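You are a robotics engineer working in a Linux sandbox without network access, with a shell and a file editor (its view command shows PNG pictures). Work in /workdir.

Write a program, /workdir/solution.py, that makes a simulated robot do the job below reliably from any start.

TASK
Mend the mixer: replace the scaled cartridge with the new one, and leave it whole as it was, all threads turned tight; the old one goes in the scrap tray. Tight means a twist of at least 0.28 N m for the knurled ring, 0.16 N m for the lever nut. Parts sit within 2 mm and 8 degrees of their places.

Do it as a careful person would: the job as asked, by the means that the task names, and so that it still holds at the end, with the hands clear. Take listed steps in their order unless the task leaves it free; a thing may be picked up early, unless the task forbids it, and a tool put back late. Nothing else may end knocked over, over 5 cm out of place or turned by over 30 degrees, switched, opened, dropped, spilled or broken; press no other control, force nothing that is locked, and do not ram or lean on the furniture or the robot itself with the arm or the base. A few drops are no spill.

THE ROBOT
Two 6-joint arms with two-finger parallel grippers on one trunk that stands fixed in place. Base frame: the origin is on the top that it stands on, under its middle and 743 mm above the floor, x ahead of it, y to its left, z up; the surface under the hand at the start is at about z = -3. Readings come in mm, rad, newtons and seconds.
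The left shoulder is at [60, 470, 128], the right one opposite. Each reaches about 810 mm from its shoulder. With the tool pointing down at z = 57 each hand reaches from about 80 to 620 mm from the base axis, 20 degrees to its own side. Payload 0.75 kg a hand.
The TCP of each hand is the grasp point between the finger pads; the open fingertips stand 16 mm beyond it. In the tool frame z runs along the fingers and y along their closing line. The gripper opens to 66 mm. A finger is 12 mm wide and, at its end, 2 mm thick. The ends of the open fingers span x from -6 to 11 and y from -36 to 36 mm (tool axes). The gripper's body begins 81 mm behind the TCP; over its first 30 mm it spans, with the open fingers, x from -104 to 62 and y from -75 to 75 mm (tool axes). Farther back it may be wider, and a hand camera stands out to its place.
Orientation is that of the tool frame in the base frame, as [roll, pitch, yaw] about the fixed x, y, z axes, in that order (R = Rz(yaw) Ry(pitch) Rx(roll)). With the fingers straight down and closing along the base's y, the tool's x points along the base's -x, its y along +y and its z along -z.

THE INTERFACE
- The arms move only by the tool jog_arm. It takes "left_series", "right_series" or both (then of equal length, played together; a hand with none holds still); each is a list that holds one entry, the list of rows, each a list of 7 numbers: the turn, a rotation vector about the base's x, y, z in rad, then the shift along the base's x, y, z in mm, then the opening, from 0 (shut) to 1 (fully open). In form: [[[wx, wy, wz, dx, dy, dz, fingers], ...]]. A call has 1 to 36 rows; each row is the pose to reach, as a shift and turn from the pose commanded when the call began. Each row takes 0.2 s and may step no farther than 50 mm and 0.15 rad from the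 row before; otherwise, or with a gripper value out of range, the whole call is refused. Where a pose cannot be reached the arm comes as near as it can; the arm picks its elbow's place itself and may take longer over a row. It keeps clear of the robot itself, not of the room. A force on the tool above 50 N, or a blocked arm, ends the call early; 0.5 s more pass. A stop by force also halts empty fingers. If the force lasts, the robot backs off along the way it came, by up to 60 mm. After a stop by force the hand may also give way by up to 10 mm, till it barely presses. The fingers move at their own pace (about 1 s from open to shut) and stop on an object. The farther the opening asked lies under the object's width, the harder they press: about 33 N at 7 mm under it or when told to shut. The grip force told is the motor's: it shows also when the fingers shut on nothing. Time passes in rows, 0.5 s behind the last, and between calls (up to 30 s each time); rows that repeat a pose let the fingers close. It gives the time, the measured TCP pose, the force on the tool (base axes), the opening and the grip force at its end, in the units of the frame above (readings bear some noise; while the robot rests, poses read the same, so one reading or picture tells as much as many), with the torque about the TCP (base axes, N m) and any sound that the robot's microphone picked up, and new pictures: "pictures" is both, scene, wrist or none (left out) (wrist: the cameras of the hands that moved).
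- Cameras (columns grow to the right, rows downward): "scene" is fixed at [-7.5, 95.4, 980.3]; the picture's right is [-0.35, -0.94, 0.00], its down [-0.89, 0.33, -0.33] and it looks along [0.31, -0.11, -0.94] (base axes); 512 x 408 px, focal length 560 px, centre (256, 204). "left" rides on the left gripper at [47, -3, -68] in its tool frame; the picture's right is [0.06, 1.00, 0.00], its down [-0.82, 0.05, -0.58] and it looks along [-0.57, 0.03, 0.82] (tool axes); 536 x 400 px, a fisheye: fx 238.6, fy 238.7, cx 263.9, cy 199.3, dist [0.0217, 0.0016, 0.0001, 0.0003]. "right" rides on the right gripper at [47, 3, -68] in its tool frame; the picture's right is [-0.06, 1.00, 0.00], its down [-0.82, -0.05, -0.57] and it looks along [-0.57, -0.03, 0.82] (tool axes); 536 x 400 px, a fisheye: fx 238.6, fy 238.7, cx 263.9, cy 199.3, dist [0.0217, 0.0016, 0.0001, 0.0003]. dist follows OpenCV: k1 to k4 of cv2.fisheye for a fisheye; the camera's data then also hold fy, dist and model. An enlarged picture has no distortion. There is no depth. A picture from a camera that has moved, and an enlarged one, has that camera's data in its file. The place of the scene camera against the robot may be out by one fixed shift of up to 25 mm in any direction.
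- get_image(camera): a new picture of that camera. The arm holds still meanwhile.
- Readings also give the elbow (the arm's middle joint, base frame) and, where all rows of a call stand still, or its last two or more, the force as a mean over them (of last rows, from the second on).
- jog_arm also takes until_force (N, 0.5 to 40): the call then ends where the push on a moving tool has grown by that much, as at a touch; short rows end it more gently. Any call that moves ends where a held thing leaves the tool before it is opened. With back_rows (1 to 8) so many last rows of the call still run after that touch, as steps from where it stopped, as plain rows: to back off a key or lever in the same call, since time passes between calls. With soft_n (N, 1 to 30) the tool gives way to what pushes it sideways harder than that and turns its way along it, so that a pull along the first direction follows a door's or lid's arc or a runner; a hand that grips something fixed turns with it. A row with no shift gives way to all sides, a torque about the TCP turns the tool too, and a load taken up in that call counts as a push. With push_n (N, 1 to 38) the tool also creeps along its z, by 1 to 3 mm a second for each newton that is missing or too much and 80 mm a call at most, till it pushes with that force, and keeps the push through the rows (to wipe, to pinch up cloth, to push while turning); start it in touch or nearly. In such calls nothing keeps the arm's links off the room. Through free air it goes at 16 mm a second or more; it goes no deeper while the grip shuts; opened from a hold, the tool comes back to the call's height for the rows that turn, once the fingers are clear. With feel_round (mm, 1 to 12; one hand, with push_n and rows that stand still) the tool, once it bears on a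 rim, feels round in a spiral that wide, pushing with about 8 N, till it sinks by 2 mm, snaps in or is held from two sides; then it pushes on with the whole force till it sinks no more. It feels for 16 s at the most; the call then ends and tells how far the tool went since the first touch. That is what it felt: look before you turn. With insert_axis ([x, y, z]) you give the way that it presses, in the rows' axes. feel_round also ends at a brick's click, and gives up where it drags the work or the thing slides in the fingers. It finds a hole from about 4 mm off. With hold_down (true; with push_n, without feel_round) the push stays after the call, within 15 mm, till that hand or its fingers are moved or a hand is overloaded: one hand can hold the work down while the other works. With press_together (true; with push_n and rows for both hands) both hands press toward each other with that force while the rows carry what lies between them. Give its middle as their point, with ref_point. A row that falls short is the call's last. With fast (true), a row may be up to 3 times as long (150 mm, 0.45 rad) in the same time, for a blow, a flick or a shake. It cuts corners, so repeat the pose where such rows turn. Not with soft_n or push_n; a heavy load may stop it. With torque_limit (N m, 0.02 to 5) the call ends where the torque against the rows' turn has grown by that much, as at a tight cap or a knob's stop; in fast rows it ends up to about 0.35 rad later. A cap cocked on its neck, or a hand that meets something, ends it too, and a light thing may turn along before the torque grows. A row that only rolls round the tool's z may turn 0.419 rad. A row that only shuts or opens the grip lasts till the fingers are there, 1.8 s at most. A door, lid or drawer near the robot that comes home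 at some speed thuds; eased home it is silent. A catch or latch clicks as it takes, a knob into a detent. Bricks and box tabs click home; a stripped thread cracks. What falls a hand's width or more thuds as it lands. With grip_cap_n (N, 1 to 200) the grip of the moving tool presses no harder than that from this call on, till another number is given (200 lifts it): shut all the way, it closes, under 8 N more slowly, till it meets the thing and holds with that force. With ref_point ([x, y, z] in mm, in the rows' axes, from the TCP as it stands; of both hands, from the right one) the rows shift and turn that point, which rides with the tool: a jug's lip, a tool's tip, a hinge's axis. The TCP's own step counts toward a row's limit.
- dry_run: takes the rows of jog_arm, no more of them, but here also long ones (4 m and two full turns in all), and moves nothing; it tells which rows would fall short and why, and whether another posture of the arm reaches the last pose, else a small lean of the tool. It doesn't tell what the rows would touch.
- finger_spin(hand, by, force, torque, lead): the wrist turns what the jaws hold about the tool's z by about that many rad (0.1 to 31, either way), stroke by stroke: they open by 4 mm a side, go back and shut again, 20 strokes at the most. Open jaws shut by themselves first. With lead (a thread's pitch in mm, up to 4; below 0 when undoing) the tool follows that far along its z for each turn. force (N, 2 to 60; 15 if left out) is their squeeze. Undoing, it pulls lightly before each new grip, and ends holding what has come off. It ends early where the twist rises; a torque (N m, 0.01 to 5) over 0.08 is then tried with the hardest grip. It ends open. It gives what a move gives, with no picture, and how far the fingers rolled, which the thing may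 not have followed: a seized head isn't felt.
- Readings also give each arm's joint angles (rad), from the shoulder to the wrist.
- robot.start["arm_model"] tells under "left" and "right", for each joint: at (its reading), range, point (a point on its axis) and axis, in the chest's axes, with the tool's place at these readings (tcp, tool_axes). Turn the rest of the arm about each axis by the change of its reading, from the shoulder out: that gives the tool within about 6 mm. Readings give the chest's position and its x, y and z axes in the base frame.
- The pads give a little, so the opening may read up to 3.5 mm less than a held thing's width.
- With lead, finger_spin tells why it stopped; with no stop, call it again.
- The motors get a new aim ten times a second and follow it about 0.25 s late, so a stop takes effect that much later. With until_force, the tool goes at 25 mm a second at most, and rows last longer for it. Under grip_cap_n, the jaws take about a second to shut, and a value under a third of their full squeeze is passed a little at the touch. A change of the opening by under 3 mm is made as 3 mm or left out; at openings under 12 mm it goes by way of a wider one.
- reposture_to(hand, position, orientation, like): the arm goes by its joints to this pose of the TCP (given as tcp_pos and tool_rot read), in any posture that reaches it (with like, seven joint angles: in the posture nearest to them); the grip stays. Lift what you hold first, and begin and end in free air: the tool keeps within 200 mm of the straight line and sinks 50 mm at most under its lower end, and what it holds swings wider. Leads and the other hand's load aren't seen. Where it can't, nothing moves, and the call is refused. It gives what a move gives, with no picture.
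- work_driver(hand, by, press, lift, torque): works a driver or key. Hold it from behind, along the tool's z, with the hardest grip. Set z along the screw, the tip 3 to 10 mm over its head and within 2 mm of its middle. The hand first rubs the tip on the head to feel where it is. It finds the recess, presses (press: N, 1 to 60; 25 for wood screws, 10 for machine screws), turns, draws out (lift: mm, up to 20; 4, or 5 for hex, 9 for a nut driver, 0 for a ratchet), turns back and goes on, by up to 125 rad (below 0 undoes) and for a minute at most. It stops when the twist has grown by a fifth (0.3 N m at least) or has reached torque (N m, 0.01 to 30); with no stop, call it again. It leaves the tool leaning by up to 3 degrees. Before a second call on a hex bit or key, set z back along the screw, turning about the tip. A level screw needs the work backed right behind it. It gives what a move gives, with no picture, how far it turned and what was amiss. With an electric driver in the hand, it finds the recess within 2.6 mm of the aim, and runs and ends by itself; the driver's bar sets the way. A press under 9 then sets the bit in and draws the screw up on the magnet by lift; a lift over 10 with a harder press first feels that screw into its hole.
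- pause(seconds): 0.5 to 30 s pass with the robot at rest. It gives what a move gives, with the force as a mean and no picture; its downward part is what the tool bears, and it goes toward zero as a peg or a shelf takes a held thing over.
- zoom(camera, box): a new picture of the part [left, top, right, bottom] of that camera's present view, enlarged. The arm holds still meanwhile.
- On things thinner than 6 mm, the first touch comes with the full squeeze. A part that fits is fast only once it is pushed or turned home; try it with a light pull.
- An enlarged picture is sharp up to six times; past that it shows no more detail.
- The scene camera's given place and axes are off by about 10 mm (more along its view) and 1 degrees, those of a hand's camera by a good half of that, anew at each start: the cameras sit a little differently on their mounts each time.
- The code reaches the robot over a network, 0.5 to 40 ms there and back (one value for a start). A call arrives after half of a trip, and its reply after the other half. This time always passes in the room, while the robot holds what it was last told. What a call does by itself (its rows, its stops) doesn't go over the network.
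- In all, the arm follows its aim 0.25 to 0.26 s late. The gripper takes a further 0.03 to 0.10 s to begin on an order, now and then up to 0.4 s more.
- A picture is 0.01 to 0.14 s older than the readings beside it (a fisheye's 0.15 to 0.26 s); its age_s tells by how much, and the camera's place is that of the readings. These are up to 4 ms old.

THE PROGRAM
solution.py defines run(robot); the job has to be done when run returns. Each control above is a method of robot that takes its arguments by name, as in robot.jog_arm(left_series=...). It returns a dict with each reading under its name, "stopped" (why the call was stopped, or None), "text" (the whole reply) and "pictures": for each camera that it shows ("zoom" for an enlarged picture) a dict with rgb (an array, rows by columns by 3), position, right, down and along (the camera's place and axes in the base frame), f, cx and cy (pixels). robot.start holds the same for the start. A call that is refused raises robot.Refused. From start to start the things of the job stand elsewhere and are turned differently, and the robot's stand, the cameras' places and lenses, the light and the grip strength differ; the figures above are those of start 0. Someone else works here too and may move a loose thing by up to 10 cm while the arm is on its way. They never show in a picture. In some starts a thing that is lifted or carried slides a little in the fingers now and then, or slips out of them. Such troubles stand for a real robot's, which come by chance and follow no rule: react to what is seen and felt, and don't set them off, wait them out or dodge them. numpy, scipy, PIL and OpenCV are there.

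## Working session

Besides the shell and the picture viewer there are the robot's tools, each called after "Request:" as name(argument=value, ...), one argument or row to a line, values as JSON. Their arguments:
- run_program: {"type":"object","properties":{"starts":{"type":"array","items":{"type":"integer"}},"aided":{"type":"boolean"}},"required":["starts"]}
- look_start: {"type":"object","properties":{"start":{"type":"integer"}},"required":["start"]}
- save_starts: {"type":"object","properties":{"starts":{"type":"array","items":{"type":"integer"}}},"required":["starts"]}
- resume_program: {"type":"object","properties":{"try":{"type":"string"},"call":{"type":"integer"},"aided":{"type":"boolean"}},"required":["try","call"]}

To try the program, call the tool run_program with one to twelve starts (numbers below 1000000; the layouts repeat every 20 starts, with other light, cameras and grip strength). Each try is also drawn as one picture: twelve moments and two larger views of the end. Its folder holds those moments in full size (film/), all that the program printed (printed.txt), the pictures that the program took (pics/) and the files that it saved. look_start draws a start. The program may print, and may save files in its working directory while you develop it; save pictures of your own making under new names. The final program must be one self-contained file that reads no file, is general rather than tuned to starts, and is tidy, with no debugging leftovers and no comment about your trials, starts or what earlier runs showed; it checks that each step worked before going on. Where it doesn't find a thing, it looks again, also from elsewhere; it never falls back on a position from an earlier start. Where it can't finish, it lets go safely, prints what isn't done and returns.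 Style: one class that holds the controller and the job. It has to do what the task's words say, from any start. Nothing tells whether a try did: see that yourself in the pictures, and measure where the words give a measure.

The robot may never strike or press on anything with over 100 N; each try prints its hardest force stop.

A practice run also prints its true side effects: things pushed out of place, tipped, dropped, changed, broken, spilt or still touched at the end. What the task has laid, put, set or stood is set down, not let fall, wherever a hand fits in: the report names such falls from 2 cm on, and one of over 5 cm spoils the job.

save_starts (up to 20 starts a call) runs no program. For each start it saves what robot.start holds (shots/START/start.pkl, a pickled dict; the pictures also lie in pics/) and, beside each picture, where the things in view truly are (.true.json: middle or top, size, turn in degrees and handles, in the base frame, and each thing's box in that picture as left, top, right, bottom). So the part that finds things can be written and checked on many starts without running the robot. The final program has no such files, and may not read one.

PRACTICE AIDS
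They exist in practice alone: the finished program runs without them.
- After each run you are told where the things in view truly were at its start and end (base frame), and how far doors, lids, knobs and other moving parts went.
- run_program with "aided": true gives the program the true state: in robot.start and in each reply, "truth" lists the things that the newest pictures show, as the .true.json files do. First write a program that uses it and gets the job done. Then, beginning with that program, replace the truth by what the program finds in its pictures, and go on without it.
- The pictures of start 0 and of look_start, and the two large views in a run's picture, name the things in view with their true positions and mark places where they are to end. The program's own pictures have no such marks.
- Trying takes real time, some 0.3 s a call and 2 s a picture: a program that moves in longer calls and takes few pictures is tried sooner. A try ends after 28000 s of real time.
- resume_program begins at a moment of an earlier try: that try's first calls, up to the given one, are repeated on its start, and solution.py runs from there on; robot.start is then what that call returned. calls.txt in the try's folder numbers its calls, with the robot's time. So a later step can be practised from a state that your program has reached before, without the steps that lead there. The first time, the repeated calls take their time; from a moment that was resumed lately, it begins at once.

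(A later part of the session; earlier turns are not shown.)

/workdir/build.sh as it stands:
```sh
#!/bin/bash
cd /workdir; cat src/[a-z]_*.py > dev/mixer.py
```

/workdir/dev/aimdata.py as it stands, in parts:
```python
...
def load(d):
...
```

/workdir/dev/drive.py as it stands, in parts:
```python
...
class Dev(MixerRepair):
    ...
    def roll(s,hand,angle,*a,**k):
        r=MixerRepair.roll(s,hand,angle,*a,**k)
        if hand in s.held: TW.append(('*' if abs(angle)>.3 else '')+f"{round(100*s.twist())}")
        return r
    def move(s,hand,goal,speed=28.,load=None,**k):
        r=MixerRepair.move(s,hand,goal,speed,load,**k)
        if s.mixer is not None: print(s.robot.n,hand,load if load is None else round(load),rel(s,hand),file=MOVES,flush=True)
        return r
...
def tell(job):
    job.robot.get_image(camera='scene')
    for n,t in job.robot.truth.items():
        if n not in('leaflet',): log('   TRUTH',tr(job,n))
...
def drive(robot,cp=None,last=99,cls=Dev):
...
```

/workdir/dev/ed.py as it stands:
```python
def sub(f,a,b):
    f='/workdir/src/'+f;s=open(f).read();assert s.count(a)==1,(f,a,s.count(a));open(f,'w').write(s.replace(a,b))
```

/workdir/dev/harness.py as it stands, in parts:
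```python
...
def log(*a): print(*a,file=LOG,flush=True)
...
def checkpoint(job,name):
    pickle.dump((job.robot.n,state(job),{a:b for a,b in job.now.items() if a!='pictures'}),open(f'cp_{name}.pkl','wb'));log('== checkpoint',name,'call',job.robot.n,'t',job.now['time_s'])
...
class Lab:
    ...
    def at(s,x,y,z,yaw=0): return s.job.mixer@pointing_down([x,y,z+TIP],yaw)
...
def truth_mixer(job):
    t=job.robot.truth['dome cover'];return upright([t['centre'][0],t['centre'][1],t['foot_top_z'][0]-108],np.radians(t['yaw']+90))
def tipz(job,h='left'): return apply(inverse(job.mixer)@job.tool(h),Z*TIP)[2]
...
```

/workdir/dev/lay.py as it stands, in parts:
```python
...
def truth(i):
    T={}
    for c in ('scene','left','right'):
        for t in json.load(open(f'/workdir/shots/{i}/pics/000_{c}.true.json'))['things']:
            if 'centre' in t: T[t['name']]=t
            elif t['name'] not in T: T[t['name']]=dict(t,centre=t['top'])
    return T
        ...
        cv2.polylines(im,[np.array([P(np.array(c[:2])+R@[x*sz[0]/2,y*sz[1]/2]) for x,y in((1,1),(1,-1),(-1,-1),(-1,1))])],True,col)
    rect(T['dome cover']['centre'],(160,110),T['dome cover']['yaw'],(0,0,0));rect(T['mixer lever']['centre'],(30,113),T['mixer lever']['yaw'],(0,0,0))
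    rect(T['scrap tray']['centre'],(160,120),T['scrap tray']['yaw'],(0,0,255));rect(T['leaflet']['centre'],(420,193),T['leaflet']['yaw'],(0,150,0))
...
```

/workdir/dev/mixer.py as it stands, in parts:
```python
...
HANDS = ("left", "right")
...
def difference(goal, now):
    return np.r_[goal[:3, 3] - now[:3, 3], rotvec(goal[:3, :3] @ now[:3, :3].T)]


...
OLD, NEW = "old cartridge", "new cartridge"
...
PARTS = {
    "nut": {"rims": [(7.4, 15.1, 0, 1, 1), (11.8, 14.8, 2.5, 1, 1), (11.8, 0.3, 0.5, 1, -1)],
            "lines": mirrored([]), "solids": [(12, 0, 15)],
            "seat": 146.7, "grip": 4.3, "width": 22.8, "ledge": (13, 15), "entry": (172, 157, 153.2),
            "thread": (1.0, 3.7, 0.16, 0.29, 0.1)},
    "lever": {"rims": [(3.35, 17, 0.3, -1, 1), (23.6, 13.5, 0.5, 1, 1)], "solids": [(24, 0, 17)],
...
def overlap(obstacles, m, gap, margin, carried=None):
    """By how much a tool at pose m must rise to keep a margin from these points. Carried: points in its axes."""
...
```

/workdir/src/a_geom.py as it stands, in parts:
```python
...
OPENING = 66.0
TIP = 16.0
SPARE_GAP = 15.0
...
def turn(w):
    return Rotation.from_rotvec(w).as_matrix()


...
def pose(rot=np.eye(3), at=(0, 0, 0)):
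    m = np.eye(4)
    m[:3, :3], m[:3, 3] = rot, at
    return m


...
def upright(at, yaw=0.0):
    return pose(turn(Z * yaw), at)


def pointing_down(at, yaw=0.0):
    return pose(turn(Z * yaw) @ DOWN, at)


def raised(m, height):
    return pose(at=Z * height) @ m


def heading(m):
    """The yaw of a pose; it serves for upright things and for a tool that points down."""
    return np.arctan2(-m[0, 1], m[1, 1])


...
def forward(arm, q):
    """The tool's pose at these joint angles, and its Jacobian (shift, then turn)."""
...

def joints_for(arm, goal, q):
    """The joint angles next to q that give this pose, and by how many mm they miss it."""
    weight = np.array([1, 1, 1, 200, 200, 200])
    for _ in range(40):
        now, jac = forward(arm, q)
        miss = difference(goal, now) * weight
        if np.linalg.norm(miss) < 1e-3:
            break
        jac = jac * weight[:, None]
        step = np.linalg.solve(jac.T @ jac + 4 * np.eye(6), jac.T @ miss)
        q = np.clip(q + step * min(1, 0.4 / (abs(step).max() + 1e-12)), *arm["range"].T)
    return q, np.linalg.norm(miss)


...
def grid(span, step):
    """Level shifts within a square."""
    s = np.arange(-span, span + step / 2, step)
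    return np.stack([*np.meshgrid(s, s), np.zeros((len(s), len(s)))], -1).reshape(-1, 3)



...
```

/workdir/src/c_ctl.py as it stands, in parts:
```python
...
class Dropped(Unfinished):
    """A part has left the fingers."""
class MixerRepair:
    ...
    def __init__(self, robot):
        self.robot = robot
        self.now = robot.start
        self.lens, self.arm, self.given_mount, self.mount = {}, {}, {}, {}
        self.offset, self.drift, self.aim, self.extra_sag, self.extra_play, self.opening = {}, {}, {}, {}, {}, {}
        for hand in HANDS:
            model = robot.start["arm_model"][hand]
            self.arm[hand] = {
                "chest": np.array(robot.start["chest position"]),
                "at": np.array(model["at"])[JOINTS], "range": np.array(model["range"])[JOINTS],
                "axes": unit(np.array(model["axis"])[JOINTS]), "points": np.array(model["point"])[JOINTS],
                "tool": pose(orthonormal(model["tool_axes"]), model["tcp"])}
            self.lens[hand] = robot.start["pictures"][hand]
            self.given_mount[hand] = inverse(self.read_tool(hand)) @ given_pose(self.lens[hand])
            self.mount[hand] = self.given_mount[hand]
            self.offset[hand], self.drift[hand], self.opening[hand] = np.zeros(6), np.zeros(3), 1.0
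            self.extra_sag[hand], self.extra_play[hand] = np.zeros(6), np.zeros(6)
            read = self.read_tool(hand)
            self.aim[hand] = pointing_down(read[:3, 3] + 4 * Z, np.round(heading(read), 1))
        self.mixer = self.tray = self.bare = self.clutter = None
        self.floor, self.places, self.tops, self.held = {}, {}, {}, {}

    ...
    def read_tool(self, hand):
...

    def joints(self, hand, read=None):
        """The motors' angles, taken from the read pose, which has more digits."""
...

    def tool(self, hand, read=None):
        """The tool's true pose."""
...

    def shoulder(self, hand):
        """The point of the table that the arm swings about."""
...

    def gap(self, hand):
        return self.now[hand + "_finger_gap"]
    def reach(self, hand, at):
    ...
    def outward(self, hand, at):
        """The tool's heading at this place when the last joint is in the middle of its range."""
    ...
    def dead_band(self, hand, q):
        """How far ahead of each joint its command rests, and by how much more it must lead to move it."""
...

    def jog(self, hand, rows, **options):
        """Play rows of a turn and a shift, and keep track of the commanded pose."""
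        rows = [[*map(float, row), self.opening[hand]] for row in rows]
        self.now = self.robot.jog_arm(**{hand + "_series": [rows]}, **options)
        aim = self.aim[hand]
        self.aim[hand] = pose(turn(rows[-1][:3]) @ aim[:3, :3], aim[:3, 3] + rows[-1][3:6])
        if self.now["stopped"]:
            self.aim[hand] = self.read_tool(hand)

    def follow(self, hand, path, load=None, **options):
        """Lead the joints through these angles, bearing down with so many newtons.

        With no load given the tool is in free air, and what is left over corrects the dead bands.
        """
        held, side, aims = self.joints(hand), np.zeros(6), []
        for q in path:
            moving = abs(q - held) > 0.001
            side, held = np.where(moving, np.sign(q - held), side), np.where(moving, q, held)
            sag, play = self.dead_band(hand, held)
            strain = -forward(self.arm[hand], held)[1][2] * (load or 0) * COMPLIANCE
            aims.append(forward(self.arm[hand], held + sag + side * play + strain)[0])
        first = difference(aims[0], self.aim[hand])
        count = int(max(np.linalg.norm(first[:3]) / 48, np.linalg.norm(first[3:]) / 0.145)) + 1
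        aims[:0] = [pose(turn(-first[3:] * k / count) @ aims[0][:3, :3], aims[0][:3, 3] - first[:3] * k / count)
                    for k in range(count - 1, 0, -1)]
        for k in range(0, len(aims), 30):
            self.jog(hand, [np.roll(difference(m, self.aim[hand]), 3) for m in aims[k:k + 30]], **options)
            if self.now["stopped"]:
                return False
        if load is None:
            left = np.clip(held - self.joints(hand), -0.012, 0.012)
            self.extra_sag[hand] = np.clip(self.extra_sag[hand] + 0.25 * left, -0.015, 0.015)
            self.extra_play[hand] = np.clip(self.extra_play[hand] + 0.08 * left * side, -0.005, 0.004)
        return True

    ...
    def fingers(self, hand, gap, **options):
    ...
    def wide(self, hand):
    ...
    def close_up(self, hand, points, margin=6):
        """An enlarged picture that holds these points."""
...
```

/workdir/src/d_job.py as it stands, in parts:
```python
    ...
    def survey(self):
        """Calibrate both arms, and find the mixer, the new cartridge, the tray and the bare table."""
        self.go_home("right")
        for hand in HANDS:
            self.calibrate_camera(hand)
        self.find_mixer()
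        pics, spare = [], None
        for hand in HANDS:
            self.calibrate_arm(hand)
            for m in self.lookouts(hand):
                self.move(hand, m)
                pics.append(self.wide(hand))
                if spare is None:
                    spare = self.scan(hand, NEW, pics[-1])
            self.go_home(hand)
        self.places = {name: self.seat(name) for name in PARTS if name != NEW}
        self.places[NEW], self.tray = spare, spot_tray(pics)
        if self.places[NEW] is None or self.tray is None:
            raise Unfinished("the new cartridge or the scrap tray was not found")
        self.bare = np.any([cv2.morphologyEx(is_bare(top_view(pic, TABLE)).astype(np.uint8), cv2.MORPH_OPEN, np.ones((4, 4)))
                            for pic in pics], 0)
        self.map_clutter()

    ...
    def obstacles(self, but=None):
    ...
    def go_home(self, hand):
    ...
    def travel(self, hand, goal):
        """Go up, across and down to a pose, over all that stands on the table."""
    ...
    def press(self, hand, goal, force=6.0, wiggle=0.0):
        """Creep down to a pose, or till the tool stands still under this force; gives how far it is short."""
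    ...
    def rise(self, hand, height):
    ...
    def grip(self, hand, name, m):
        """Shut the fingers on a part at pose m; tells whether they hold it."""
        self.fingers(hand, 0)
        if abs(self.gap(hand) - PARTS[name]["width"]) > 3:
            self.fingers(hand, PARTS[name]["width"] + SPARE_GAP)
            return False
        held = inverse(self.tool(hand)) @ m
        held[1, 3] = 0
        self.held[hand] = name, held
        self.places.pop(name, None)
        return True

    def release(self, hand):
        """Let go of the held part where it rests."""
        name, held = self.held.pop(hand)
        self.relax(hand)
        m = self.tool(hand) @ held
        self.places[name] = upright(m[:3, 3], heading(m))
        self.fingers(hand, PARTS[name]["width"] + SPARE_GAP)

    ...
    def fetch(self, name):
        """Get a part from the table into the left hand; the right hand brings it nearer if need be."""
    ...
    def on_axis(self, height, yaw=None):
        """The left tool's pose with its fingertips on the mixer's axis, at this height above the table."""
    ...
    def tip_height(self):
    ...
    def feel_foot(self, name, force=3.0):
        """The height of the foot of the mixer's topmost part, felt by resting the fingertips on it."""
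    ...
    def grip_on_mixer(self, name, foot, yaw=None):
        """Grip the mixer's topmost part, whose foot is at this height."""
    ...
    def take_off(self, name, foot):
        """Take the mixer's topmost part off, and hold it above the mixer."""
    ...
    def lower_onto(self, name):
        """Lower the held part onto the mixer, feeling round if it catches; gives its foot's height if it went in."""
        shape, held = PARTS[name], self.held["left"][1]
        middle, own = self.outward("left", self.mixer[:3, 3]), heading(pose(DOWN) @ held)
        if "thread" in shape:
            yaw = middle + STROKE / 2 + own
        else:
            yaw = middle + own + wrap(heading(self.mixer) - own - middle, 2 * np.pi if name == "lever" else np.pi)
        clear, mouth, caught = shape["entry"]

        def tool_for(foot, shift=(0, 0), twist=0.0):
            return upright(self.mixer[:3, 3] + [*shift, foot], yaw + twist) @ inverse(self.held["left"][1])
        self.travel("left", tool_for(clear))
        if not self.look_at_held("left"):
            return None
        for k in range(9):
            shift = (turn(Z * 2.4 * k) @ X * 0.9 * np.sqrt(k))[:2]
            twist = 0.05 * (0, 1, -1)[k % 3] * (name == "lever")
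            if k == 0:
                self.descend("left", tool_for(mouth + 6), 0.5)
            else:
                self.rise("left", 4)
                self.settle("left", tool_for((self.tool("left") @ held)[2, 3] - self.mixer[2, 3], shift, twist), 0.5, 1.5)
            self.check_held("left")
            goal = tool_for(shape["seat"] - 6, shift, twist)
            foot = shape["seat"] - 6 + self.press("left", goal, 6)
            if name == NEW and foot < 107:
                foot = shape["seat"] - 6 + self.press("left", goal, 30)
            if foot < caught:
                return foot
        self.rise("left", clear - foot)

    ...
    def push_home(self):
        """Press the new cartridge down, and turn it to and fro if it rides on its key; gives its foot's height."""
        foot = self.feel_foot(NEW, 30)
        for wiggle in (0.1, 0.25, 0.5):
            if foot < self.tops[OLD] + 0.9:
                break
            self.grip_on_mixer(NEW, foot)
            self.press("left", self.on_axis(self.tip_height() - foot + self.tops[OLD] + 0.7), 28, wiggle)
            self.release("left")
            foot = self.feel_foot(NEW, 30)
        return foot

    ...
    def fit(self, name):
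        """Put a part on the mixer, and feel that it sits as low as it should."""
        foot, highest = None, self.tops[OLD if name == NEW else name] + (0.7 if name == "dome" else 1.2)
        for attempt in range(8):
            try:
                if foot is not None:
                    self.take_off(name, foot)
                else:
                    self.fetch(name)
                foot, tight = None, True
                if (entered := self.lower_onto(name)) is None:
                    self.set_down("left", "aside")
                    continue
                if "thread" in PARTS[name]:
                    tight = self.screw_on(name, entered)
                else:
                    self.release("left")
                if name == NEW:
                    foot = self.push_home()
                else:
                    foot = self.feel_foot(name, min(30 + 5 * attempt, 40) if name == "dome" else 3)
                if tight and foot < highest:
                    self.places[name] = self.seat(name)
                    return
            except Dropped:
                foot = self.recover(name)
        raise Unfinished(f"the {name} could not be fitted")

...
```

```bash
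cd /workdir && python3 - <<'E'
import sys;sys.path.insert(0,'/workdir/dev')
from aimdata import *
A=pickle.load(open('/tmp/aim.pkl','rb'))
for d,o in A.items():
    print(d[-3:],*[f"{h[0]} {o[h][2][0]['read'][:3,3]} {difference(o[h][1],o[h][2][0]['read'])*[1,1,1,1e3,1e3,1e3]}" for h in HANDS])
for s,(a,b) in (('313',(500,512)),('302',(528,536))):
  for e in A['/workdir/runs/040_start'+s]['left'][2]:
    if a<=e['n']<=b: print(e['n'],e['stop'],e['read'][:3,3],difference(e['aim'],e['read'])*[1,1,1,1e3,1e3,1e3],e['F'])
for e in A['/workdir/runs/040_start313']['left'][2]:
    if e['n'] in(530,531,549,551,552): print(e['n'],e['stop'],e['read'][:3,3],difference(e['aim'],e['read'])*[1,1,1,1e3,1e3,1e3],e['F'])
print(A[d]['left'][0])
E
grep "\[503\]" runs/040_start313/log.txt | cut -c200-700; python3 - <<'E'
import pickle
H=pickle.load(open('/workdir/runs/040_start313/hist.pkl','rb'));print(H[502][3]['text'][:900])
E
```

```text
302 l [312.5 164.8 296.4] [  0.5  -0.4   4.  -15.6 -12.    3.7] r [ 279.8 -472.7  302.4] [ -6.2 380.   -1.6  -5.6  -2.   -1.6]
305 l [309.2 170.3 299.5] [  0.2   0.2   4.  -10.6 -12.    3.7] r [ 279.7 -472.   302.8] [-16.9 354.2   0.4  -1.6   2.   -6.6]
308 l [263.2 118.3 297.9] [  0.3  -0.5   4.2 -17.6 -10.    4.7] r [ 280.4 -472.5  302.9] [ -4.3 389.1  -0.9  -0.4  -5.   -1.6]
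313 l [334.4 377.2 335.5] [-0.2  0.2  4.  -4.6 -9.   1.6] r [ 280.  -470.4  298.3] [20.6  0.  30.8  1.6 -5.  -0.4]
403 l [301.4 186.3 327.7] [ -0.2  -0.1   4.1 -12.6  -9.    1.6] r [ 279.9 -469.7  299.3] [20.5 -1.  29.6  3.6 -2.   0.6]
406 l [298.5 189.1 299.4] [  0.    0.    4.  -10.6 -11.    3.7] r [ 277.8 -472.2  304.3] [  5.4 415.   -2.4  -1.6  -2.   -3.6]
407 l [257.6 131.5 299.8] [ -0.3  -0.1   4.  -15.6  -7.    3.6] r [ 278.8 -469.5  301.4] [ -6.6 373.5   2.3  -3.6  -3.   -3.6]
409 l [277.4 219.7 296.1] [ -0.1   0.    4.  -10.6  -9.    3.6] r [ 279.5 -471.1  305.5] [  3.4 415.4  -7.6  -4.6   4.   -8.6]
411 l [291.1 201.  315.9] [  0.    0.1   4.  -12.6  -9.    3.6] r [ 279.4 -472.3  303.4] [  0.1 400.6  -8.1   3.6   2.   -3.6]
412 l [283.1 212.8 293. ] [  0.1   0.1   4.  -10.6  -9.    1.6] r [ 279.2 -472.2  304.7] [ 10.2 435.7  -9.5 -43.6  24.   -0.9]
414 l [312.8 278.2 301.2] [-0.2 -0.2  4.  -8.6 -9.   1.6] r [ 279.8 -470.   299.4] [20.7 -0.4 28.9  1.6 -7.  -1.6]
417 l [290.4 201.3 294.7] [  0.1   0.3   4.  -10.6  -9.    3.6] r [ 279.4 -472.1  304.7] [  1.7 406.6  -7.5  -3.6   4.   -6.6]
500 False [226.1 143.3 119.1] [ -3.2   7.4 -20.   62.   34.8  -4. ] [-0.8, 0.4, 28.8]
501 False [226.  143.2 119.1] [  3.2  -2.5   7.4 -18.6  -6.7   1. ] [0.1, -1.8, 0.8]
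502 False [225.8 142.9 119.2] [  3.4  -2.2   7.3 -18.6  -6.7   1. ] [2.9, -6.0, 1.9]
503 True [226.  142.6 119.6] [0. 0. 0. 0. 0. 0.] [0.3, 0.6, 5.2]
504 False [227.3 141.5 125. ] [ -0.5   1.2   3.9 -17.3   9.9  -0.3] [3.0, -5.4, -1.1]
505 False [228.2 143.1 125.2] [ -1.4  -0.4   3.7 -20.3  10.2  -2.4] [2.7, -4.4, -0.5]
506 False [228.1 143.2 151.7] [ -0.6  -1.7   8.7 -29.2  10.8  -5.4] [0.9, -0.9, -5.2]
507 False [227.4 143.8 149.1] [ -1.8   0.4  -0.6 -11.2  17.5   0.2] [1.4, -3.7, 1.4]
508 False [227.4 143.9 148.9] [ -2.8   0.3  -1.  -13.2  20.5   2.3] [2.4, -3.6, 1.5]
509 False [227.4 144.  147.5] [-3.  -0.9 -1.7 -3.5 24.4 -1.7] [-0.1, 4.2, -2.8]
510 False [227.4 143.9 147.2] [ -4.4  -0.2  -0.5 -11.7  20.3  -5.8] [2.6, -2.4, 1.1]
511 False [227.4 143.8 146.5] [-5.4  0.9 -0.2 -6.3 23.5 -7.2] [5.1, -8.1, 1.6]
512 False [226.7 144.6 146.9] [ -3.7  -1.5   2.8 -12.9  19.8  -5.9] [0.8, 0.5, -4.9]
528 False [305.   83.3 115.6] [  2.3  -2.8   9.5 -20.5 -13.9   7. ] [4.8, -7.5, 3.3]
529 False [305.5  83.1 115.5] [  1.8  -2.6   9.6 -17.3 -10.    6.3] [5.5, -9.6, 4.2]
530 True [305.7  80.9 122.4] [0. 0. 0. 0. 0. 0.] [0.0, -0.7, 3.2]
531 False [306.4  82.2 124.2] [  0.1  -0.8  11.8 -32.7  -7.4   7.3] [2.5, -4.9, 0.4]
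532 False [306.3  82.5 124.3] [  0.2  -1.1  11.7 -33.4  -9.4   2.3] [1.0, 0.4, 1.2]
533 False [306.   81.9 141.4] [  1.2  -1.6  19.2 -52.1 -19.1  -3.4] [0.8, -0.9, -5.2]
534 False [306.1  82.  142.5] [  0.    0.7  14.6 -36.3  -7.1  -3. ] [4.8, -8.5, 0.4]
535 False [306.1  82.1 142.5] [  0.5  -1.    9.5 -22.2  -8.1  -1.8] [-0.9, 1.9, -2.6]
536 False [306.1  81.9 142.2] [ -0.3   0.5   4.8 -23.2   3.8  -0.8] [1.3, -3.7, 1.7]
530 False [108.4 250.2 179. ] [-2.1  2.9 -1.9 11.1 -4.1 -9.5] [1.5, -4.3, 0.2]
531 False [107.3 252.3  49.5] [-1.3  1.  -5.2 20.3 -6.   2.8] [0.6, 0.0, 2.8]
549 False [108.4 249.6  37.2] [-0.2 -1.8 -0.9  3.1 -4.9  1.2] [-0.9, -0.4, -4.8]
551 False [211.8 150.6 196.4] [  0.6   0.2   0.4 -32.    9.2   7.1] [-2.2, 5.5, -4.0]
552 False [224.8 139.6 196.3] [  0.5  -0.2   0.3 -31.3   3.9   7.6] [-3.5, 4.8, -3.8]
{'chest': array([ -0. ,  -0.1, 128. ]), 'at': array([ 0.9,  0. ,  1.3, -0. ,  1.8,  0.9]), 'range': array([[-3.1,  3.1],
       [-1.8,  1.2],
       [ 0. ,  3.1],
       [-3.1,  3.1],
       [-1.8,  2.2],
       [-3.1,  3.1]]), 'axes': array([[ 0. ,  0. , -1. ],
       [ 0.8,  0.7,  0. ],
       [ 0.8,  0.7,  0. ],
       [-0.6,  0.7, -0.2],
       [ 0.8,  0.7,  0. ],
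       [ 0. , -0. ,  1. ]]), 'points': array([[ 60. , 470. , -48. ],
       [ 60. , 470. ,   0. ],
       [102. , 420.9, 299. ],
       [228.9, 273. , 344. ],
       [292.3, 199. , 366.5],
       [291.3, 200.2, 261.7]]), 'tool': array([[ -1. ,   0. ,  -0. , 290.6],
       [  0. ,   1. ,   0. , 201.3],
       [  0. ,   0. ,  -1. , 166.7],
       [  0. ,   0. ,   0. ,   1. ]])}
far: 1, the hardest at 65 N / stopped in row 5 (left hand): the force on the tool passed its limit at 65 N (the readings are from after the stop); the commanded pose is now the measured one
time_s: 722.7
left_tcp_pos: [226.0, 142.6, 119.6]
left_tool_rot: [3.131, -0.009, 2.264]
left_ft_force: [0.3, 0.6, 5.2]
left_torque: [-0.14, 0.27, -0.05]
left_finger_gap: 29.0
left_grip_force: 0.0
left_joint angles: [1.107, 0.093, 0.0, 1.824, -0.009, 1.236, 0.23]
left_elbow: [98.9, 392.0, 420.8]
right_tcp_pos: [272.8, -473.7, 296.7]
right_tool_rot: [-3.088, 0.019, 3.122]
right_ft_force: [-0.1, 1.8, -0.1]
right_torque: [-0.03, -0.08, -0.01]
right_finger_gap: 39.9
right_grip_force: 0.1
right_joint angles: [0.033, -0.466, 0.0, 1.789, -0.058, 1.803, 0.04]
right_elbow: [-21.0, -473.1, 423.2]
left joints allow a turn about the tool's z of: [3.142, -2.793]
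chest position: [-0.0, -0.0, 127.8]
chest axes: [[1.0, 0.0001, 0.0], [-0.0001, 1.0, 0.0], [0.0, 0.0, 1.0]]
stops so far: 1, the hardest at 65 N
stopped in row 5 (left hand): the force on the tool passed its limit at 65 N (the readings are from
```

```bash
cd /workdir && PYTHONPATH=dev python3 - <<'E'
from ed import sub
sub('c_ctl.py','''            read = self.read_tool(hand)
            self.aim[hand] = pointing_down(read[:3, 3] + 4 * Z, np.round(heading(read), 1))
''','''            self.guess_aim(hand)
''')
sub('c_ctl.py','''        self.lens, self.arm, self.given_mount, self.mount = {}, {}, {}, {}
        self.offset, self.drift, self.aim, self.extra_sag, self.extra_play, self.opening = {}, {}, {}, {}, {}, {}
''','''        self.lens, self.arm, self.given_mount, self.mount, self.offset, self.drift = {}, {}, {}, {}, {}, {}
        self.aim, self.doubt, self.extra_sag, self.extra_play, self.opening = {}, {}, {}, {}, {}
''')
sub('c_ctl.py','''    def jog(self, hand, rows, **options):''','''    def guess_aim(self, hand):
        """The commanded pose is not told: guess it, and let the next moves correct it."""
        q = self.joints(hand)
        self.aim[hand], self.doubt[hand] = forward(self.arm[hand], q + self.dead_band(hand, q)[0])[0], 0.75

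    def jog(self, hand, rows, **options):''')
sub('c_ctl.py','''        aim = self.aim[hand]
        self.aim[hand] = pose(turn(rows[-1][:3]) @ aim[:3, :3], aim[:3, 3] + rows[-1][3:6])
        if self.now["stopped"]:
            self.aim[hand] = self.read_tool(hand)
''','''        self.aim[hand] = changed(self.aim[hand], np.roll(rows[-1][:6], 3))
        if self.now["stopped"]:
            self.guess_aim(hand)
''')
sub('c_ctl.py','''            left = np.clip(held - self.joints(hand), -0.012, 0.012)
''','''            left = np.clip(held - self.joints(hand), -0.06, 0.06)
            self.aim[hand] = changed(self.aim[hand], -self.doubt[hand] * forward(self.arm[hand], held)[1] @ left)
            self.doubt[hand] *= 0.8
            left = np.clip(left, -0.012, 0.012)
''')
sub('a_geom.py','''def joints_for(arm''','''def changed(m, by):
    """The pose shifted by by[:3] and turned on the spot by by[3:], in the room's axes."""
    return pose(turn(by[3:]) @ m[:3, :3], m[:3, 3] + by[:3])


def joints_for(arm''')
sub('d_job.py','''        self.fingers(hand, PARTS[name]["width"] + SPARE_GAP)

    def check_held''','''        self.fingers(hand, PARTS[name]["width"] + SPARE_GAP)
        if self.gap(hand) < PARTS[name]["width"] + SPARE_GAP / 2:
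            self.fingers(hand, max(self.gap(hand) - 1, PARTS[name]["width"] + 2.5))
            self.rise(hand, 8)
            self.fingers(hand, PARTS[name]["width"] + SPARE_GAP)

    def check_held''')
sub('d_job.py','"""Let go of the held part where it rests."""','"""Let go of the held part where it rests; fingers that have no room to open are drawn up first."""')
sub('d_job.py','''            goal = tool_for(shape["seat"] - 6, shift, twist)
            foot = shape["seat"] - 6 + self.press("left", goal, 6)
            if name == NEW and foot < 107:
                foot = shape["seat"] - 6 + self.press("left", goal, 30)
''','''            goal = tool_for(lowest, shift, twist)
            foot = lowest + self.press("left", goal, 6)
            if name == NEW and lowest + 4 < foot < mouth - 1:
                foot = lowest + self.press("left", goal, 16)
''')
sub('d_job.py','''        clear, mouth, caught = shape["entry"]
''','''        clear, mouth, caught = shape["entry"]
        lowest = shape["seat"] + (1 if name == NEW else -6)
''')
sub('d_job.py','''            self.grip_on_mixer(NEW, foot)
            self.press("left", self.on_axis(self.tip_height() - foot + self.tops[OLD] + 0.7), 28, wiggle)
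''','''            self.grip_on_mixer(NEW, foot + 2)
            self.press("left", self.on_axis(self.tip_height() - foot + self.tops[OLD] + 0.7), 18, wiggle)
''')
sub('d_job.py','''                if tight and foot < highest:
''','''                if foot < highest - 6:
                    raise Dropped(f"the {name} is not on the mixer")
                if tight and foot < highest:
''')
E
./build.sh
cat > solution.py <<'E'
import sys; sys.path.insert(0,'/workdir/dev')
from drive import *
TN={'nut':'lever nut','lever':'mixer lever','dome':'dome cover','ring':'knurled ring',OLD:'scaled cartridge',NEW:'new cartridge'}
def run(robot):
    job=drive(robot,last=0);rng=np.random.default_rng(int(abs(job.mixer[0,3])*1000));h='left';data=[]
    def snap(name,kind,pic): data.append(dict(name=name,kind=kind,pic=pic,truth=copy.deepcopy(job.robot.truth),floor=job.floor[h],mixer=job.mixer,shift=shift))
    job.robot.get_image(camera='scene');shift=job.mixer[:3,3]-truth_mixer(job)[:3,3]
    try:
      for k,name in enumerate(('nut','lever','dome','ring',OLD,NEW)):
        if name==NEW:
            job.fetch(NEW)
        else:
            job.tops[name]=job.feel_foot(name);job.take_off(name,job.tops[name])
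        b=(-0.75,-0.3,0.1,-0.5,-0.1,-0.9)[k];at=job.shoulder(h)+turn(Z*b)@X*(270,250,280,330,320,250)[k]
        lean=-0.8 if k>3 else -rng.uniform(1.7,2.25)
        m=pointing_down(at+Z*240,b+np.pi/2);job.travel(h,m)
        job.move(h,m@pose(turn(Y*lean)));log('leaned',lean,job.joints(h),difference(m@pose(turn(Y*lean)),job.tool(h)))
        snap(name,'held',job.wide(h))
        if k>3: job.move(h,raised(m,-140)@pose(turn(Y*lean)))
        job.held.pop(h);job.fingers(h,OPENING);job.move(h,m@pose(turn(Y*lean)));job.move(h,m);job.robot.pause(seconds=8)
        job.robot.truth.pop(TN[name],None);job.robot.get_image(camera='scene');job.travel(h,pointing_down(at+Z*260,b));job.wide(h)
        t=job.robot.truth.get(TN[name]);print(name,round(lean,2),at[:2].round(),t and (t['centre'],t['tilt']))
        job.places[name]=upright(at)
        if not t: continue
        c=np.array(t['centre'])+shift
        if not(190<job.reach(h,c)<500) or c[2]<-20 or c[0]<40: continue
        job.places[name]=upright(c*[1,1,0])
        near=c*[1,1,0]+np.r_[rng.uniform(-70,70,2),260];near[0]=np.clip(near[0],170,380)
        job.travel(h,pointing_down(near,job.outward(h,near)));snap(name,'wide',job.wide(h))
        R={'nut':14,'ring':22,'dome':26,'lever':60}.get(name,45)
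        def box(span): return c+np.vstack([grid(span+R,span+R)+Z*z for z in(-10,15)])
        snap(name,'far',job.close_up(h,box(30)))
        for z,t in((65,0),(55,1.6),(50,-1.6)):
            g=pointing_down(c*[1,1,0]+Z*(z+TIP),job.outward(h,c)+t)
            if overlap(job.obstacles(but=name),g,66,10)<0:
                job.travel(h,g);snap(name,'near',job.close_up(h,box(15)))
      job.go_home(h);job.done=6;tell(job);checkpoint(job,'tumbled')
    except Exception as e:
        log(traceback.format_exc());print('FAILED',repr(e))
    pickle.dump(data,open('tumble.pkl','wb'));pickle.dump(job.robot.hist,open('hist.pkl','wb'))
E
cp solution.py dev/exp_tumble.py; cd /tmp && python3 -c "import sys; sys.path.insert(0,'/workdir'); import solution"; df -h /workdir | tail -1
```

```text
/dev/vda        252G  5.6G   76G   7% /
```

Request:
run_program(
  starts=[500,502,503,504,506,509,511,412,513,515,518,519],
  aided=true,
)

```text
start 500: the program ran to its end; ended at 572 s after 348 calls; force stops 0; side effects: mixer old is still touched; picture: runs/041_start500/film.png
truly, at the start (base frame, mm): new cartridge middle [203.0, -136.0, 41.0], turned -110.0 degrees; mixer lever middle [250.0, 59.0, 138.0], turned -93.0 degrees; dome cover middle [282.0, 57.0, 116.0], turned -93.0 degrees; lever nut middle [282.0, 57.0, 151.0], turned -93.0 degrees; scrap tray top [331.0, -168.0, 1.0], turned -111.0 degrees; scrap tray middle [331.0, -168.0, 12.0], turned -111.0 degrees; leaflet middle [606.0, 2.0, 130.0], turned -98.0 degrees
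truly, at the end (base frame, mm): new cartridge middle [203.0, -136.0, 41.0], turned -110.0 degrees; mixer lever middle [291.0, 250.0, 6.0], turned 131.0 degrees; knurled ring middle [282.0, 57.0, 110.0], turned -156.0 degrees; dome cover middle [358.0, 333.0, 8.0], turned 3.0 degrees; lever nut middle [316.0, 346.0, 5.0], turned 165.0 degrees; scaled cartridge middle [282.0, 58.0, 111.0], turned -94.0 degrees; scrap tray top [331.0, -168.0, 1.0], turned -111.0 degrees; scrap tray middle [331.0, -168.0, 12.0], turned -111.0 degrees; leaflet middle [606.0, 2.0, 130.0], turned -98.0 degrees
done in 120
nut -1.73 [258. 286.] ([316.0, 346.0, 5.0], 180)
lever -2.13 [299. 396.] ([291.0, 250.0, 6.0], 177)
dome -1.93 [339. 498.] ([358.0, 333.0, 8.0], 180)
FAILED Dropped('the ring slipped out of the fingers')

start 502: the program ran to its end; ended at 822 s after 527 calls; force stops 0; side effects: none; picture: runs/041_start502/film.png
truly, at the start (base frame, mm): new cartridge middle [88.0, 28.0, 39.0], turned -6.0 degrees; mixer lever middle [270.0, 88.0, 135.0], turned -105.0 degrees; dome cover middle [302.0, 79.0, 114.0], turned -105.0 degrees; lever nut middle [302.0, 79.0, 151.0], turned -166.0 degrees; scrap tray top [277.0, -187.0, 0.0], turned -95.0 degrees; scrap tray middle [277.0, -187.0, 11.0], turned -95.0 degrees; leaflet middle [555.0, 94.0, 128.0], turned -94.0 degrees
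truly, at the end (base frame, mm): new cartridge middle [88.0, 28.0, 39.0], turned -6.0 degrees; mixer lever middle [253.0, 340.0, 4.0], turned 172.0 degrees; knurled ring middle [373.0, 365.0, 5.0], turned -90.0 degrees; dome cover middle [359.0, 285.0, 6.0], turned 5.0 degrees; lever nut middle [443.0, 529.0, 3.0], turned -121.0 degrees; scaled cartridge middle [302.0, 78.0, 110.0], turned -105.0 degrees; scrap tray top [277.0, -187.0, 0.0], turned -95.0 degrees; leaflet middle [555.0, 94.0, 128.0], turned -94.0 degrees; scrap tray middle [277.0, -187.0, 11.0], turned -95.0 degrees
done in 125
nut -1.82 [258. 286.] ([443.0, 529.0, 3.0], 0)
lever -2.23 [299. 396.] ([253.0, 340.0, 4.0], 177)
dome -1.81 [339. 498.] ([359.0, 285.0, 6.0], 180)
ring -2.04 [350. 312.] ([373.0, 365.0, 5.0], 0)
FAILED Unfinished('the old cartridge could not be gripped on the mixer')

start 503: the program ran to its end; ended at 443 s after 274 calls; force stops 1, the hardest at 64 N; side effects: none; picture: runs/041_start503/film.png
truly, at the start (base frame, mm): new cartridge middle [120.0, 39.0, 40.0], turned -60.0 degrees; mixer lever middle [266.0, 109.0, 138.0], turned -103.0 degrees; dome cover middle [298.0, 101.0, 116.0], turned -103.0 degrees; lever nut middle [298.0, 101.0, 151.0], turned -103.0 degrees; scrap tray top [278.0, -203.0, 1.0], turned -127.0 degrees; leaflet middle [541.0, -65.0, 130.0], turned -110.0 degrees; scrap tray middle [278.0, -203.0, 12.0], turned -127.0 degrees
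truly, at the end (base frame, mm): new cartridge middle [120.0, 39.0, 40.0], turned -60.0 degrees; mixer lever middle [374.0, 367.0, 5.0], turned -104.0 degrees; dome cover middle [298.0, 101.0, 116.0], turned -103.0 degrees; lever nut middle [446.0, 480.0, 4.0], turned 175.0 degrees; scaled cartridge middle [298.0, 101.0, 110.0], turned -103.0 degrees; scrap tray top [278.0, -203.0, 1.0], turned -127.0 degrees; scrap tray middle [278.0, -203.0, 12.0], turned -127.0 degrees
done in 120
nut -2.18 [258. 286.] ([446.0, 480.0, 4.0], 180)
lever -2.13 [299. 396.] ([374.0, 367.0, 5.0], 177)
FAILED Refused('row 4 steps farther than a row can; nothing moved')

start 504: the program ran to its end; ended at 767 s after 451 calls; force stops 0; side effects: mixer cartridge is still touched; mixer old was dropped, not set down; picture: runs/041_start504/film.png
truly, at the start (base frame, mm): new cartridge middle [125.0, 55.0, 35.0], turned -140.0 degrees; mixer lever middle [242.0, 136.0, 132.0], turned -98.0 degrees; dome cover middle [274.0, 132.0, 110.0], turned -98.0 degrees; lever nut middle [274.0, 132.0, 146.0], turned -18.0 degrees; scrap tray top [216.0, -124.0, -5.0], turned -97.0 degrees; leaflet middle [575.0, 212.0, 124.0], turned -101.0 degrees
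truly, at the end (base frame, mm): new cartridge middle [96.0, 346.0, 9.0], turned -65.0 degrees; mixer lever middle [255.0, 290.0, 2.0], turned 7.0 degrees; knurled ring middle [411.0, 463.0, 0.0], turned -146.0 degrees; dome cover middle [371.0, 328.0, 2.0], turned 72.0 degrees; lever nut middle [329.0, 305.0, -1.0], turned 10.0 degrees; scaled cartridge middle [181.0, 434.0, 9.0], turned 173.0 degrees; scrap tray top [216.0, -124.0, -5.0], turned -97.0 degrees; leaflet middle [575.0, 212.0, 124.0], turned -101.0 degrees
done in 116
nut -2.0 [258. 286.] ([356.0, 374.0, -1.0], 180)
lever -2.0 [299. 396.] ([254.0, 290.0, 2.0], 0)
dome -2.12 [339. 498.] None
ring -2.05 [350. 312.] ([411.0, 463.0, 0.0], 180)
old cartridge -0.8 [378. 438.] ([181.0, 434.0, 9.0], 90)
new cartridge -0.8 [215. 274.] ([96.0, 346.0, 9.0], 90)

start 506: the program ran to its end; ended at 892 s after 525 calls; force stops 0; side effects: none; picture: runs/041_start506/film.png
truly, at the start (base frame, mm): new cartridge middle [172.0, -131.0, 41.0], turned -110.0 degrees; mixer lever middle [202.0, 122.0, 139.0], turned -83.0 degrees; dome cover middle [235.0, 126.0, 117.0], turned -83.0 degrees; lever nut middle [235.0, 126.0, 152.0], turned -83.0 degrees; scrap tray top [335.0, -112.0, 2.0], turned -92.0 degrees; scrap tray middle [335.0, -112.0, 13.0], turned -92.0 degrees; leaflet middle [552.0, 114.0, 131.0], turned -81.0 degrees
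truly, at the end (base frame, mm): new cartridge middle [212.0, 324.0, 16.0], turned 31.0 degrees; mixer lever middle [333.0, 301.0, 6.0], turned -165.0 degrees; knurled ring middle [306.0, 83.0, 14.0], turned -79.0 degrees; dome cover middle [359.0, 456.0, 9.0], turned -8.0 degrees; lever nut middle [458.0, -48.0, 10.0], turned -61.0 degrees; scrap tray top [335.0, -112.0, 2.0], turned -92.0 degrees
done in 123
nut -2.11 [258. 286.] ([317.0, 325.0, 10.0], 90)
lever -1.74 [299. 396.] ([331.0, 301.0, 6.0], 177)
dome -2.18 [339. 498.] ([366.0, 357.0, 9.0], 0)
ring -2.01 [350. 312.] ([306.0, 83.0, 14.0], 159)
old cartridge -0.8 [378. 438.] ([707.0, 474.0, 7.0], 115)
new cartridge -0.8 [215. 274.] ([212.0, 324.0, 16.0], 90)

start 509: the program ran to its end; ended at 904 s after 533 calls; force stops 0; side effects: none; picture: runs/041_start509/film.png
truly, at the start (base frame, mm): new cartridge middle [230.0, -69.0, 37.0], turned -25.0 degrees; mixer lever middle [253.0, 146.0, 134.0], turned -93.0 degrees; dome cover middle [285.0, 144.0, 113.0], turned -93.0 degrees; lever nut middle [285.0, 144.0, 149.0], turned 51.0 degrees; scrap tray top [343.0, -46.0, -2.0], turned -94.0 degrees; leaflet middle [606.0, 133.0, 127.0], turned -80.0 degrees; scrap tray middle [343.0, -46.0, 9.0], turned -94.0 degrees
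truly, at the end (base frame, mm): new cartridge middle [106.0, 353.0, 11.0], turned -60.0 degrees; mixer lever middle [301.0, 292.0, 2.0], turned 143.0 degrees; knurled ring middle [307.0, 244.0, 8.0], turned -18.0 degrees; dome cover middle [378.0, 359.0, 5.0], turned 110.0 degrees; lever nut middle [321.0, 356.0, 1.0], turned 19.0 degrees; scaled cartridge middle [391.0, 573.0, 12.0], turned -4.0 degrees; scrap tray top [343.0, -46.0, -2.0], turned -94.0 degrees
done in 119
nut -1.95 [258. 286.] ([335.0, 375.0, 1.0], 0)
lever -1.97 [299. 396.] ([267.0, 287.0, 2.0], 177)
dome -1.97 [339. 498.] ([378.0, 359.0, 5.0], 180)
ring -1.99 [350. 312.] ([307.0, 244.0, 8.0], 165)
old cartridge -0.8 [378. 438.] ([391.0, 573.0, 12.0], 90)
new cartridge -0.8 [215. 274.] ([106.0, 353.0, 11.0], 90)

start 511: the program ran to its end; ended at 785 s after 455 calls; force stops 0; side effects: mixer cartridge is still touched; picture: runs/041_start511/film.png
truly, at the start (base frame, mm): new cartridge middle [173.0, 14.0, 34.0], turned -91.0 degrees; mixer lever middle [264.0, 118.0, 130.0], turned -98.0 degrees; dome cover middle [297.0, 114.0, 110.0], turned -98.0 degrees; lever nut middle [297.0, 114.0, 146.0], turned -40.0 degrees; scrap tray top [405.0, -164.0, -5.0], turned -90.0 degrees; scrap tray middle [405.0, -164.0, 6.0], turned -90.0 degrees; leaflet middle [637.0, -44.0, 124.0], turned -105.0 degrees
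truly, at the end (base frame, mm): new cartridge middle [11.0, 337.0, 9.0], turned -47.0 degrees; mixer lever middle [309.0, 353.0, -1.0], turned -91.0 degrees; knurled ring middle [299.0, 209.0, 6.0], turned 26.0 degrees; dome cover middle [352.0, 415.0, 2.0], turned 7.0 degrees; lever nut middle [446.0, 523.0, -2.0], turned -31.0 degrees; scaled cartridge middle [385.0, 480.0, 34.0], turned -5.0 degrees; scrap tray top [405.0, -164.0, -5.0], turned -90.0 degrees; scrap tray middle [405.0, -164.0, 6.0], turned -90.0 degrees
done in 122
nut -1.77 [258. 286.] ([446.0, 523.0, -2.0], 0)
lever -2.17 [299. 396.] ([249.0, 302.0, -1.0], 177)
dome -1.9 [339. 498.] ([352.0, 415.0, 2.0], 180)
ring -2.18 [350. 312.] ([299.0, 209.0, 6.0], 162)
old cartridge -0.8 [378. 438.] ([385.0, 480.0, 34.0], 0)
new cartridge -0.8 [215. 274.] ([11.0, 337.0, 9.0], 90)

start 412: the program ran to its end; ended at 612 s after 361 calls; force stops 0; side effects: mixer old is still touched; picture: runs/041_start412/film.png
truly, at the start (base frame, mm): new cartridge middle [207.0, -22.0, 35.0], turned -133.0 degrees; mixer lever middle [274.0, 109.0, 130.0], turned -88.0 degrees; dome cover middle [307.0, 110.0, 110.0], turned -88.0 degrees; lever nut middle [307.0, 110.0, 147.0], turned -64.0 degrees; scrap tray top [339.0, -132.0, -5.0], turned -102.0 degrees; scrap tray middle [339.0, -132.0, 6.0], turned -102.0 degrees; leaflet middle [627.0, 28.0, 124.0], turned -95.0 degrees
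truly, at the end (base frame, mm): new cartridge middle [207.0, -22.0, 35.0], turned -133.0 degrees; mixer lever middle [277.0, 292.0, 0.0], turned 174.0 degrees; knurled ring middle [363.0, 325.0, 9.0], turned 100.0 degrees; dome cover middle [363.0, 325.0, 2.0], turned -17.0 degrees; lever nut middle [57.0, 103.0, -1.0], turned -59.0 degrees; scaled cartridge middle [307.0, 109.0, 114.0], turned -88.0 degrees; scrap tray top [339.0, -132.0, -5.0], turned -102.0 degrees; scrap tray middle [339.0, -132.0, 6.0], turned -102.0 degrees; leaflet middle [627.0, 28.0, 124.0], turned -95.0 degrees
done in 122
nut -1.97 [258. 286.] ([57.0, 103.0, -1.0], 180)
lever -2.09 [299. 396.] ([277.0, 292.0, 0.0], 177)
dome -2.07 [339. 498.] None
ring -1.86 [350. 312.] ([363.0, 325.0, 9.0], 168)
FAILED Dropped('the old cartridge slipped out of the fingers')

start 513: the program ran to its end; ended at 760 s after 448 calls; force stops 0; side effects: none; picture: runs/041_start513/film.png
truly, at the start (base frame, mm): new cartridge middle [325.0, 151.0, 42.0], turned -111.0 degrees; mixer lever middle [192.0, 145.0, 139.0], turned -92.0 degrees; dome cover middle [224.0, 144.0, 117.0], turned -92.0 degrees; lever nut middle [224.0, 144.0, 152.0], turned -92.0 degrees; scrap tray top [348.0, -108.0, 2.0], turned -65.0 degrees; leaflet middle [548.0, 231.0, 131.0], turned -96.0 degrees
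truly, at the end (base frame, mm): 
done in 122
nut -2.2 [258. 286.] ([432.0, 438.0, 6.0], 180)
lever -2.08 [299. 396.] ([282.0, 243.0, 10.0], 0)
dome -2.05 [339. 498.] ([357.0, 391.0, 9.0], 180)
ring -2.15 [350. 312.] None
old cartridge -0.8 [378. 438.] None
new cartridge -0.8 [215. 274.] None

start 515: the program ran to its end; ended at 716 s after 426 calls; force stops 0; side effects: none; picture: runs/041_start515/film.png
truly, at the start (base frame, mm): new cartridge middle [135.0, 14.0, 42.0], turned -41.0 degrees; mixer lever middle [277.0, 97.0, 138.0], turned -88.0 degrees; dome cover middle [309.0, 98.0, 117.0], turned -88.0 degrees; lever nut middle [309.0, 98.0, 153.0], turned -121.0 degrees; scrap tray top [388.0, -49.0, 2.0], turned 7.0 degrees; scrap tray middle [388.0, -49.0, 13.0], turned 7.0 degrees; leaflet middle [646.0, 49.0, 131.0], turned -83.0 degrees
truly, at the end (base frame, mm): 
done in 123
nut -1.83 [258. 286.] ([162.0, 164.0, 6.0], 0)
lever -1.82 [299. 396.] ([285.0, 313.0, 7.0], 177)
dome -1.77 [339. 498.] None
ring -1.81 [350. 312.] None
old cartridge -0.8 [378. 438.] None
new cartridge -0.8 [215. 274.] None

start 518: the program ran to its end; ended at 1088 s after 678 calls; force stops 0; side effects: none; picture: runs/041_start518/film.png
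truly, at the start (base frame, mm): new cartridge middle [120.0, -93.0, 37.0], turned -178.0 degrees; mixer lever middle [216.0, 96.0, 134.0], turned -93.0 degrees; dome cover middle [248.0, 94.0, 112.0], turned -93.0 degrees; lever nut middle [248.0, 94.0, 148.0], turned -93.0 degrees; scrap tray top [283.0, -221.0, -2.0], turned -77.0 degrees; scrap tray middle [283.0, -221.0, 9.0], turned -77.0 degrees; leaflet middle [576.0, 10.0, 126.0], turned -106.0 degrees
truly, at the end (base frame, mm): new cartridge middle [175.0, 247.0, 11.0], turned 128.0 degrees; mixer lever middle [292.0, 330.0, 2.0], turned 157.0 degrees; knurled ring middle [372.0, 357.0, 3.0], turned 55.0 degrees; dome cover middle [321.0, 293.0, 4.0], turned -59.0 degrees; lever nut middle [-143.0, -98.0, 6.0], turned 83.0 degrees; scaled cartridge middle [397.0, 545.0, 11.0], turned -11.0 degrees; scrap tray top [283.0, -221.0, -2.0], turned -77.0 degrees; scrap tray middle [283.0, -221.0, 9.0], turned -77.0 degrees
done in 132
nut -1.75 [258. 286.] ([-143.0, -98.0, 6.0], 90)
lever -1.72 [299. 396.] ([292.0, 330.0, 2.0], 177)
dome -1.98 [339. 498.] ([321.0, 293.0, 4.0], 0)
ring -1.76 [350. 312.] ([372.0, 357.0, 3.0], 0)
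old cartridge -0.8 [378. 438.] ([397.0, 545.0, 11.0], 90)
new cartridge -0.8 [215. 274.] ([175.0, 247.0, 11.0], 90)

start 519: the program ran to its end; ended at 794 s after 465 calls; force stops 0; side effects: mixer cartridge on the floor; picture: runs/041_start519/film.png
truly, at the start (base frame, mm): new cartridge middle [161.0, 93.0, 39.0], turned -85.0 degrees; mixer lever middle [241.0, 110.0, 137.0], turned -102.0 degrees; dome cover middle [273.0, 103.0, 115.0], turned -102.0 degrees; lever nut middle [273.0, 103.0, 150.0], turned -102.0 degrees; scrap tray top [158.0, -83.0, 0.0], turned -150.0 degrees; leaflet middle [578.0, 94.0, 129.0], turned -82.0 degrees; scrap tray middle [158.0, -83.0, 11.0], turned -150.0 degrees
truly, at the end (base frame, mm): 
done in 122
nut -1.91 [258. 286.] ([308.0, 328.0, 3.0], 180)
lever -1.97 [299. 396.] ([254.0, 247.0, 4.0], 177)
dome -2.25 [339. 498.] ([365.0, 406.0, 6.0], 0)
ring -2.06 [350. 312.] None
old cartridge -0.8 [378. 438.] None
new cartridge -0.8 [215. 274.] None
```

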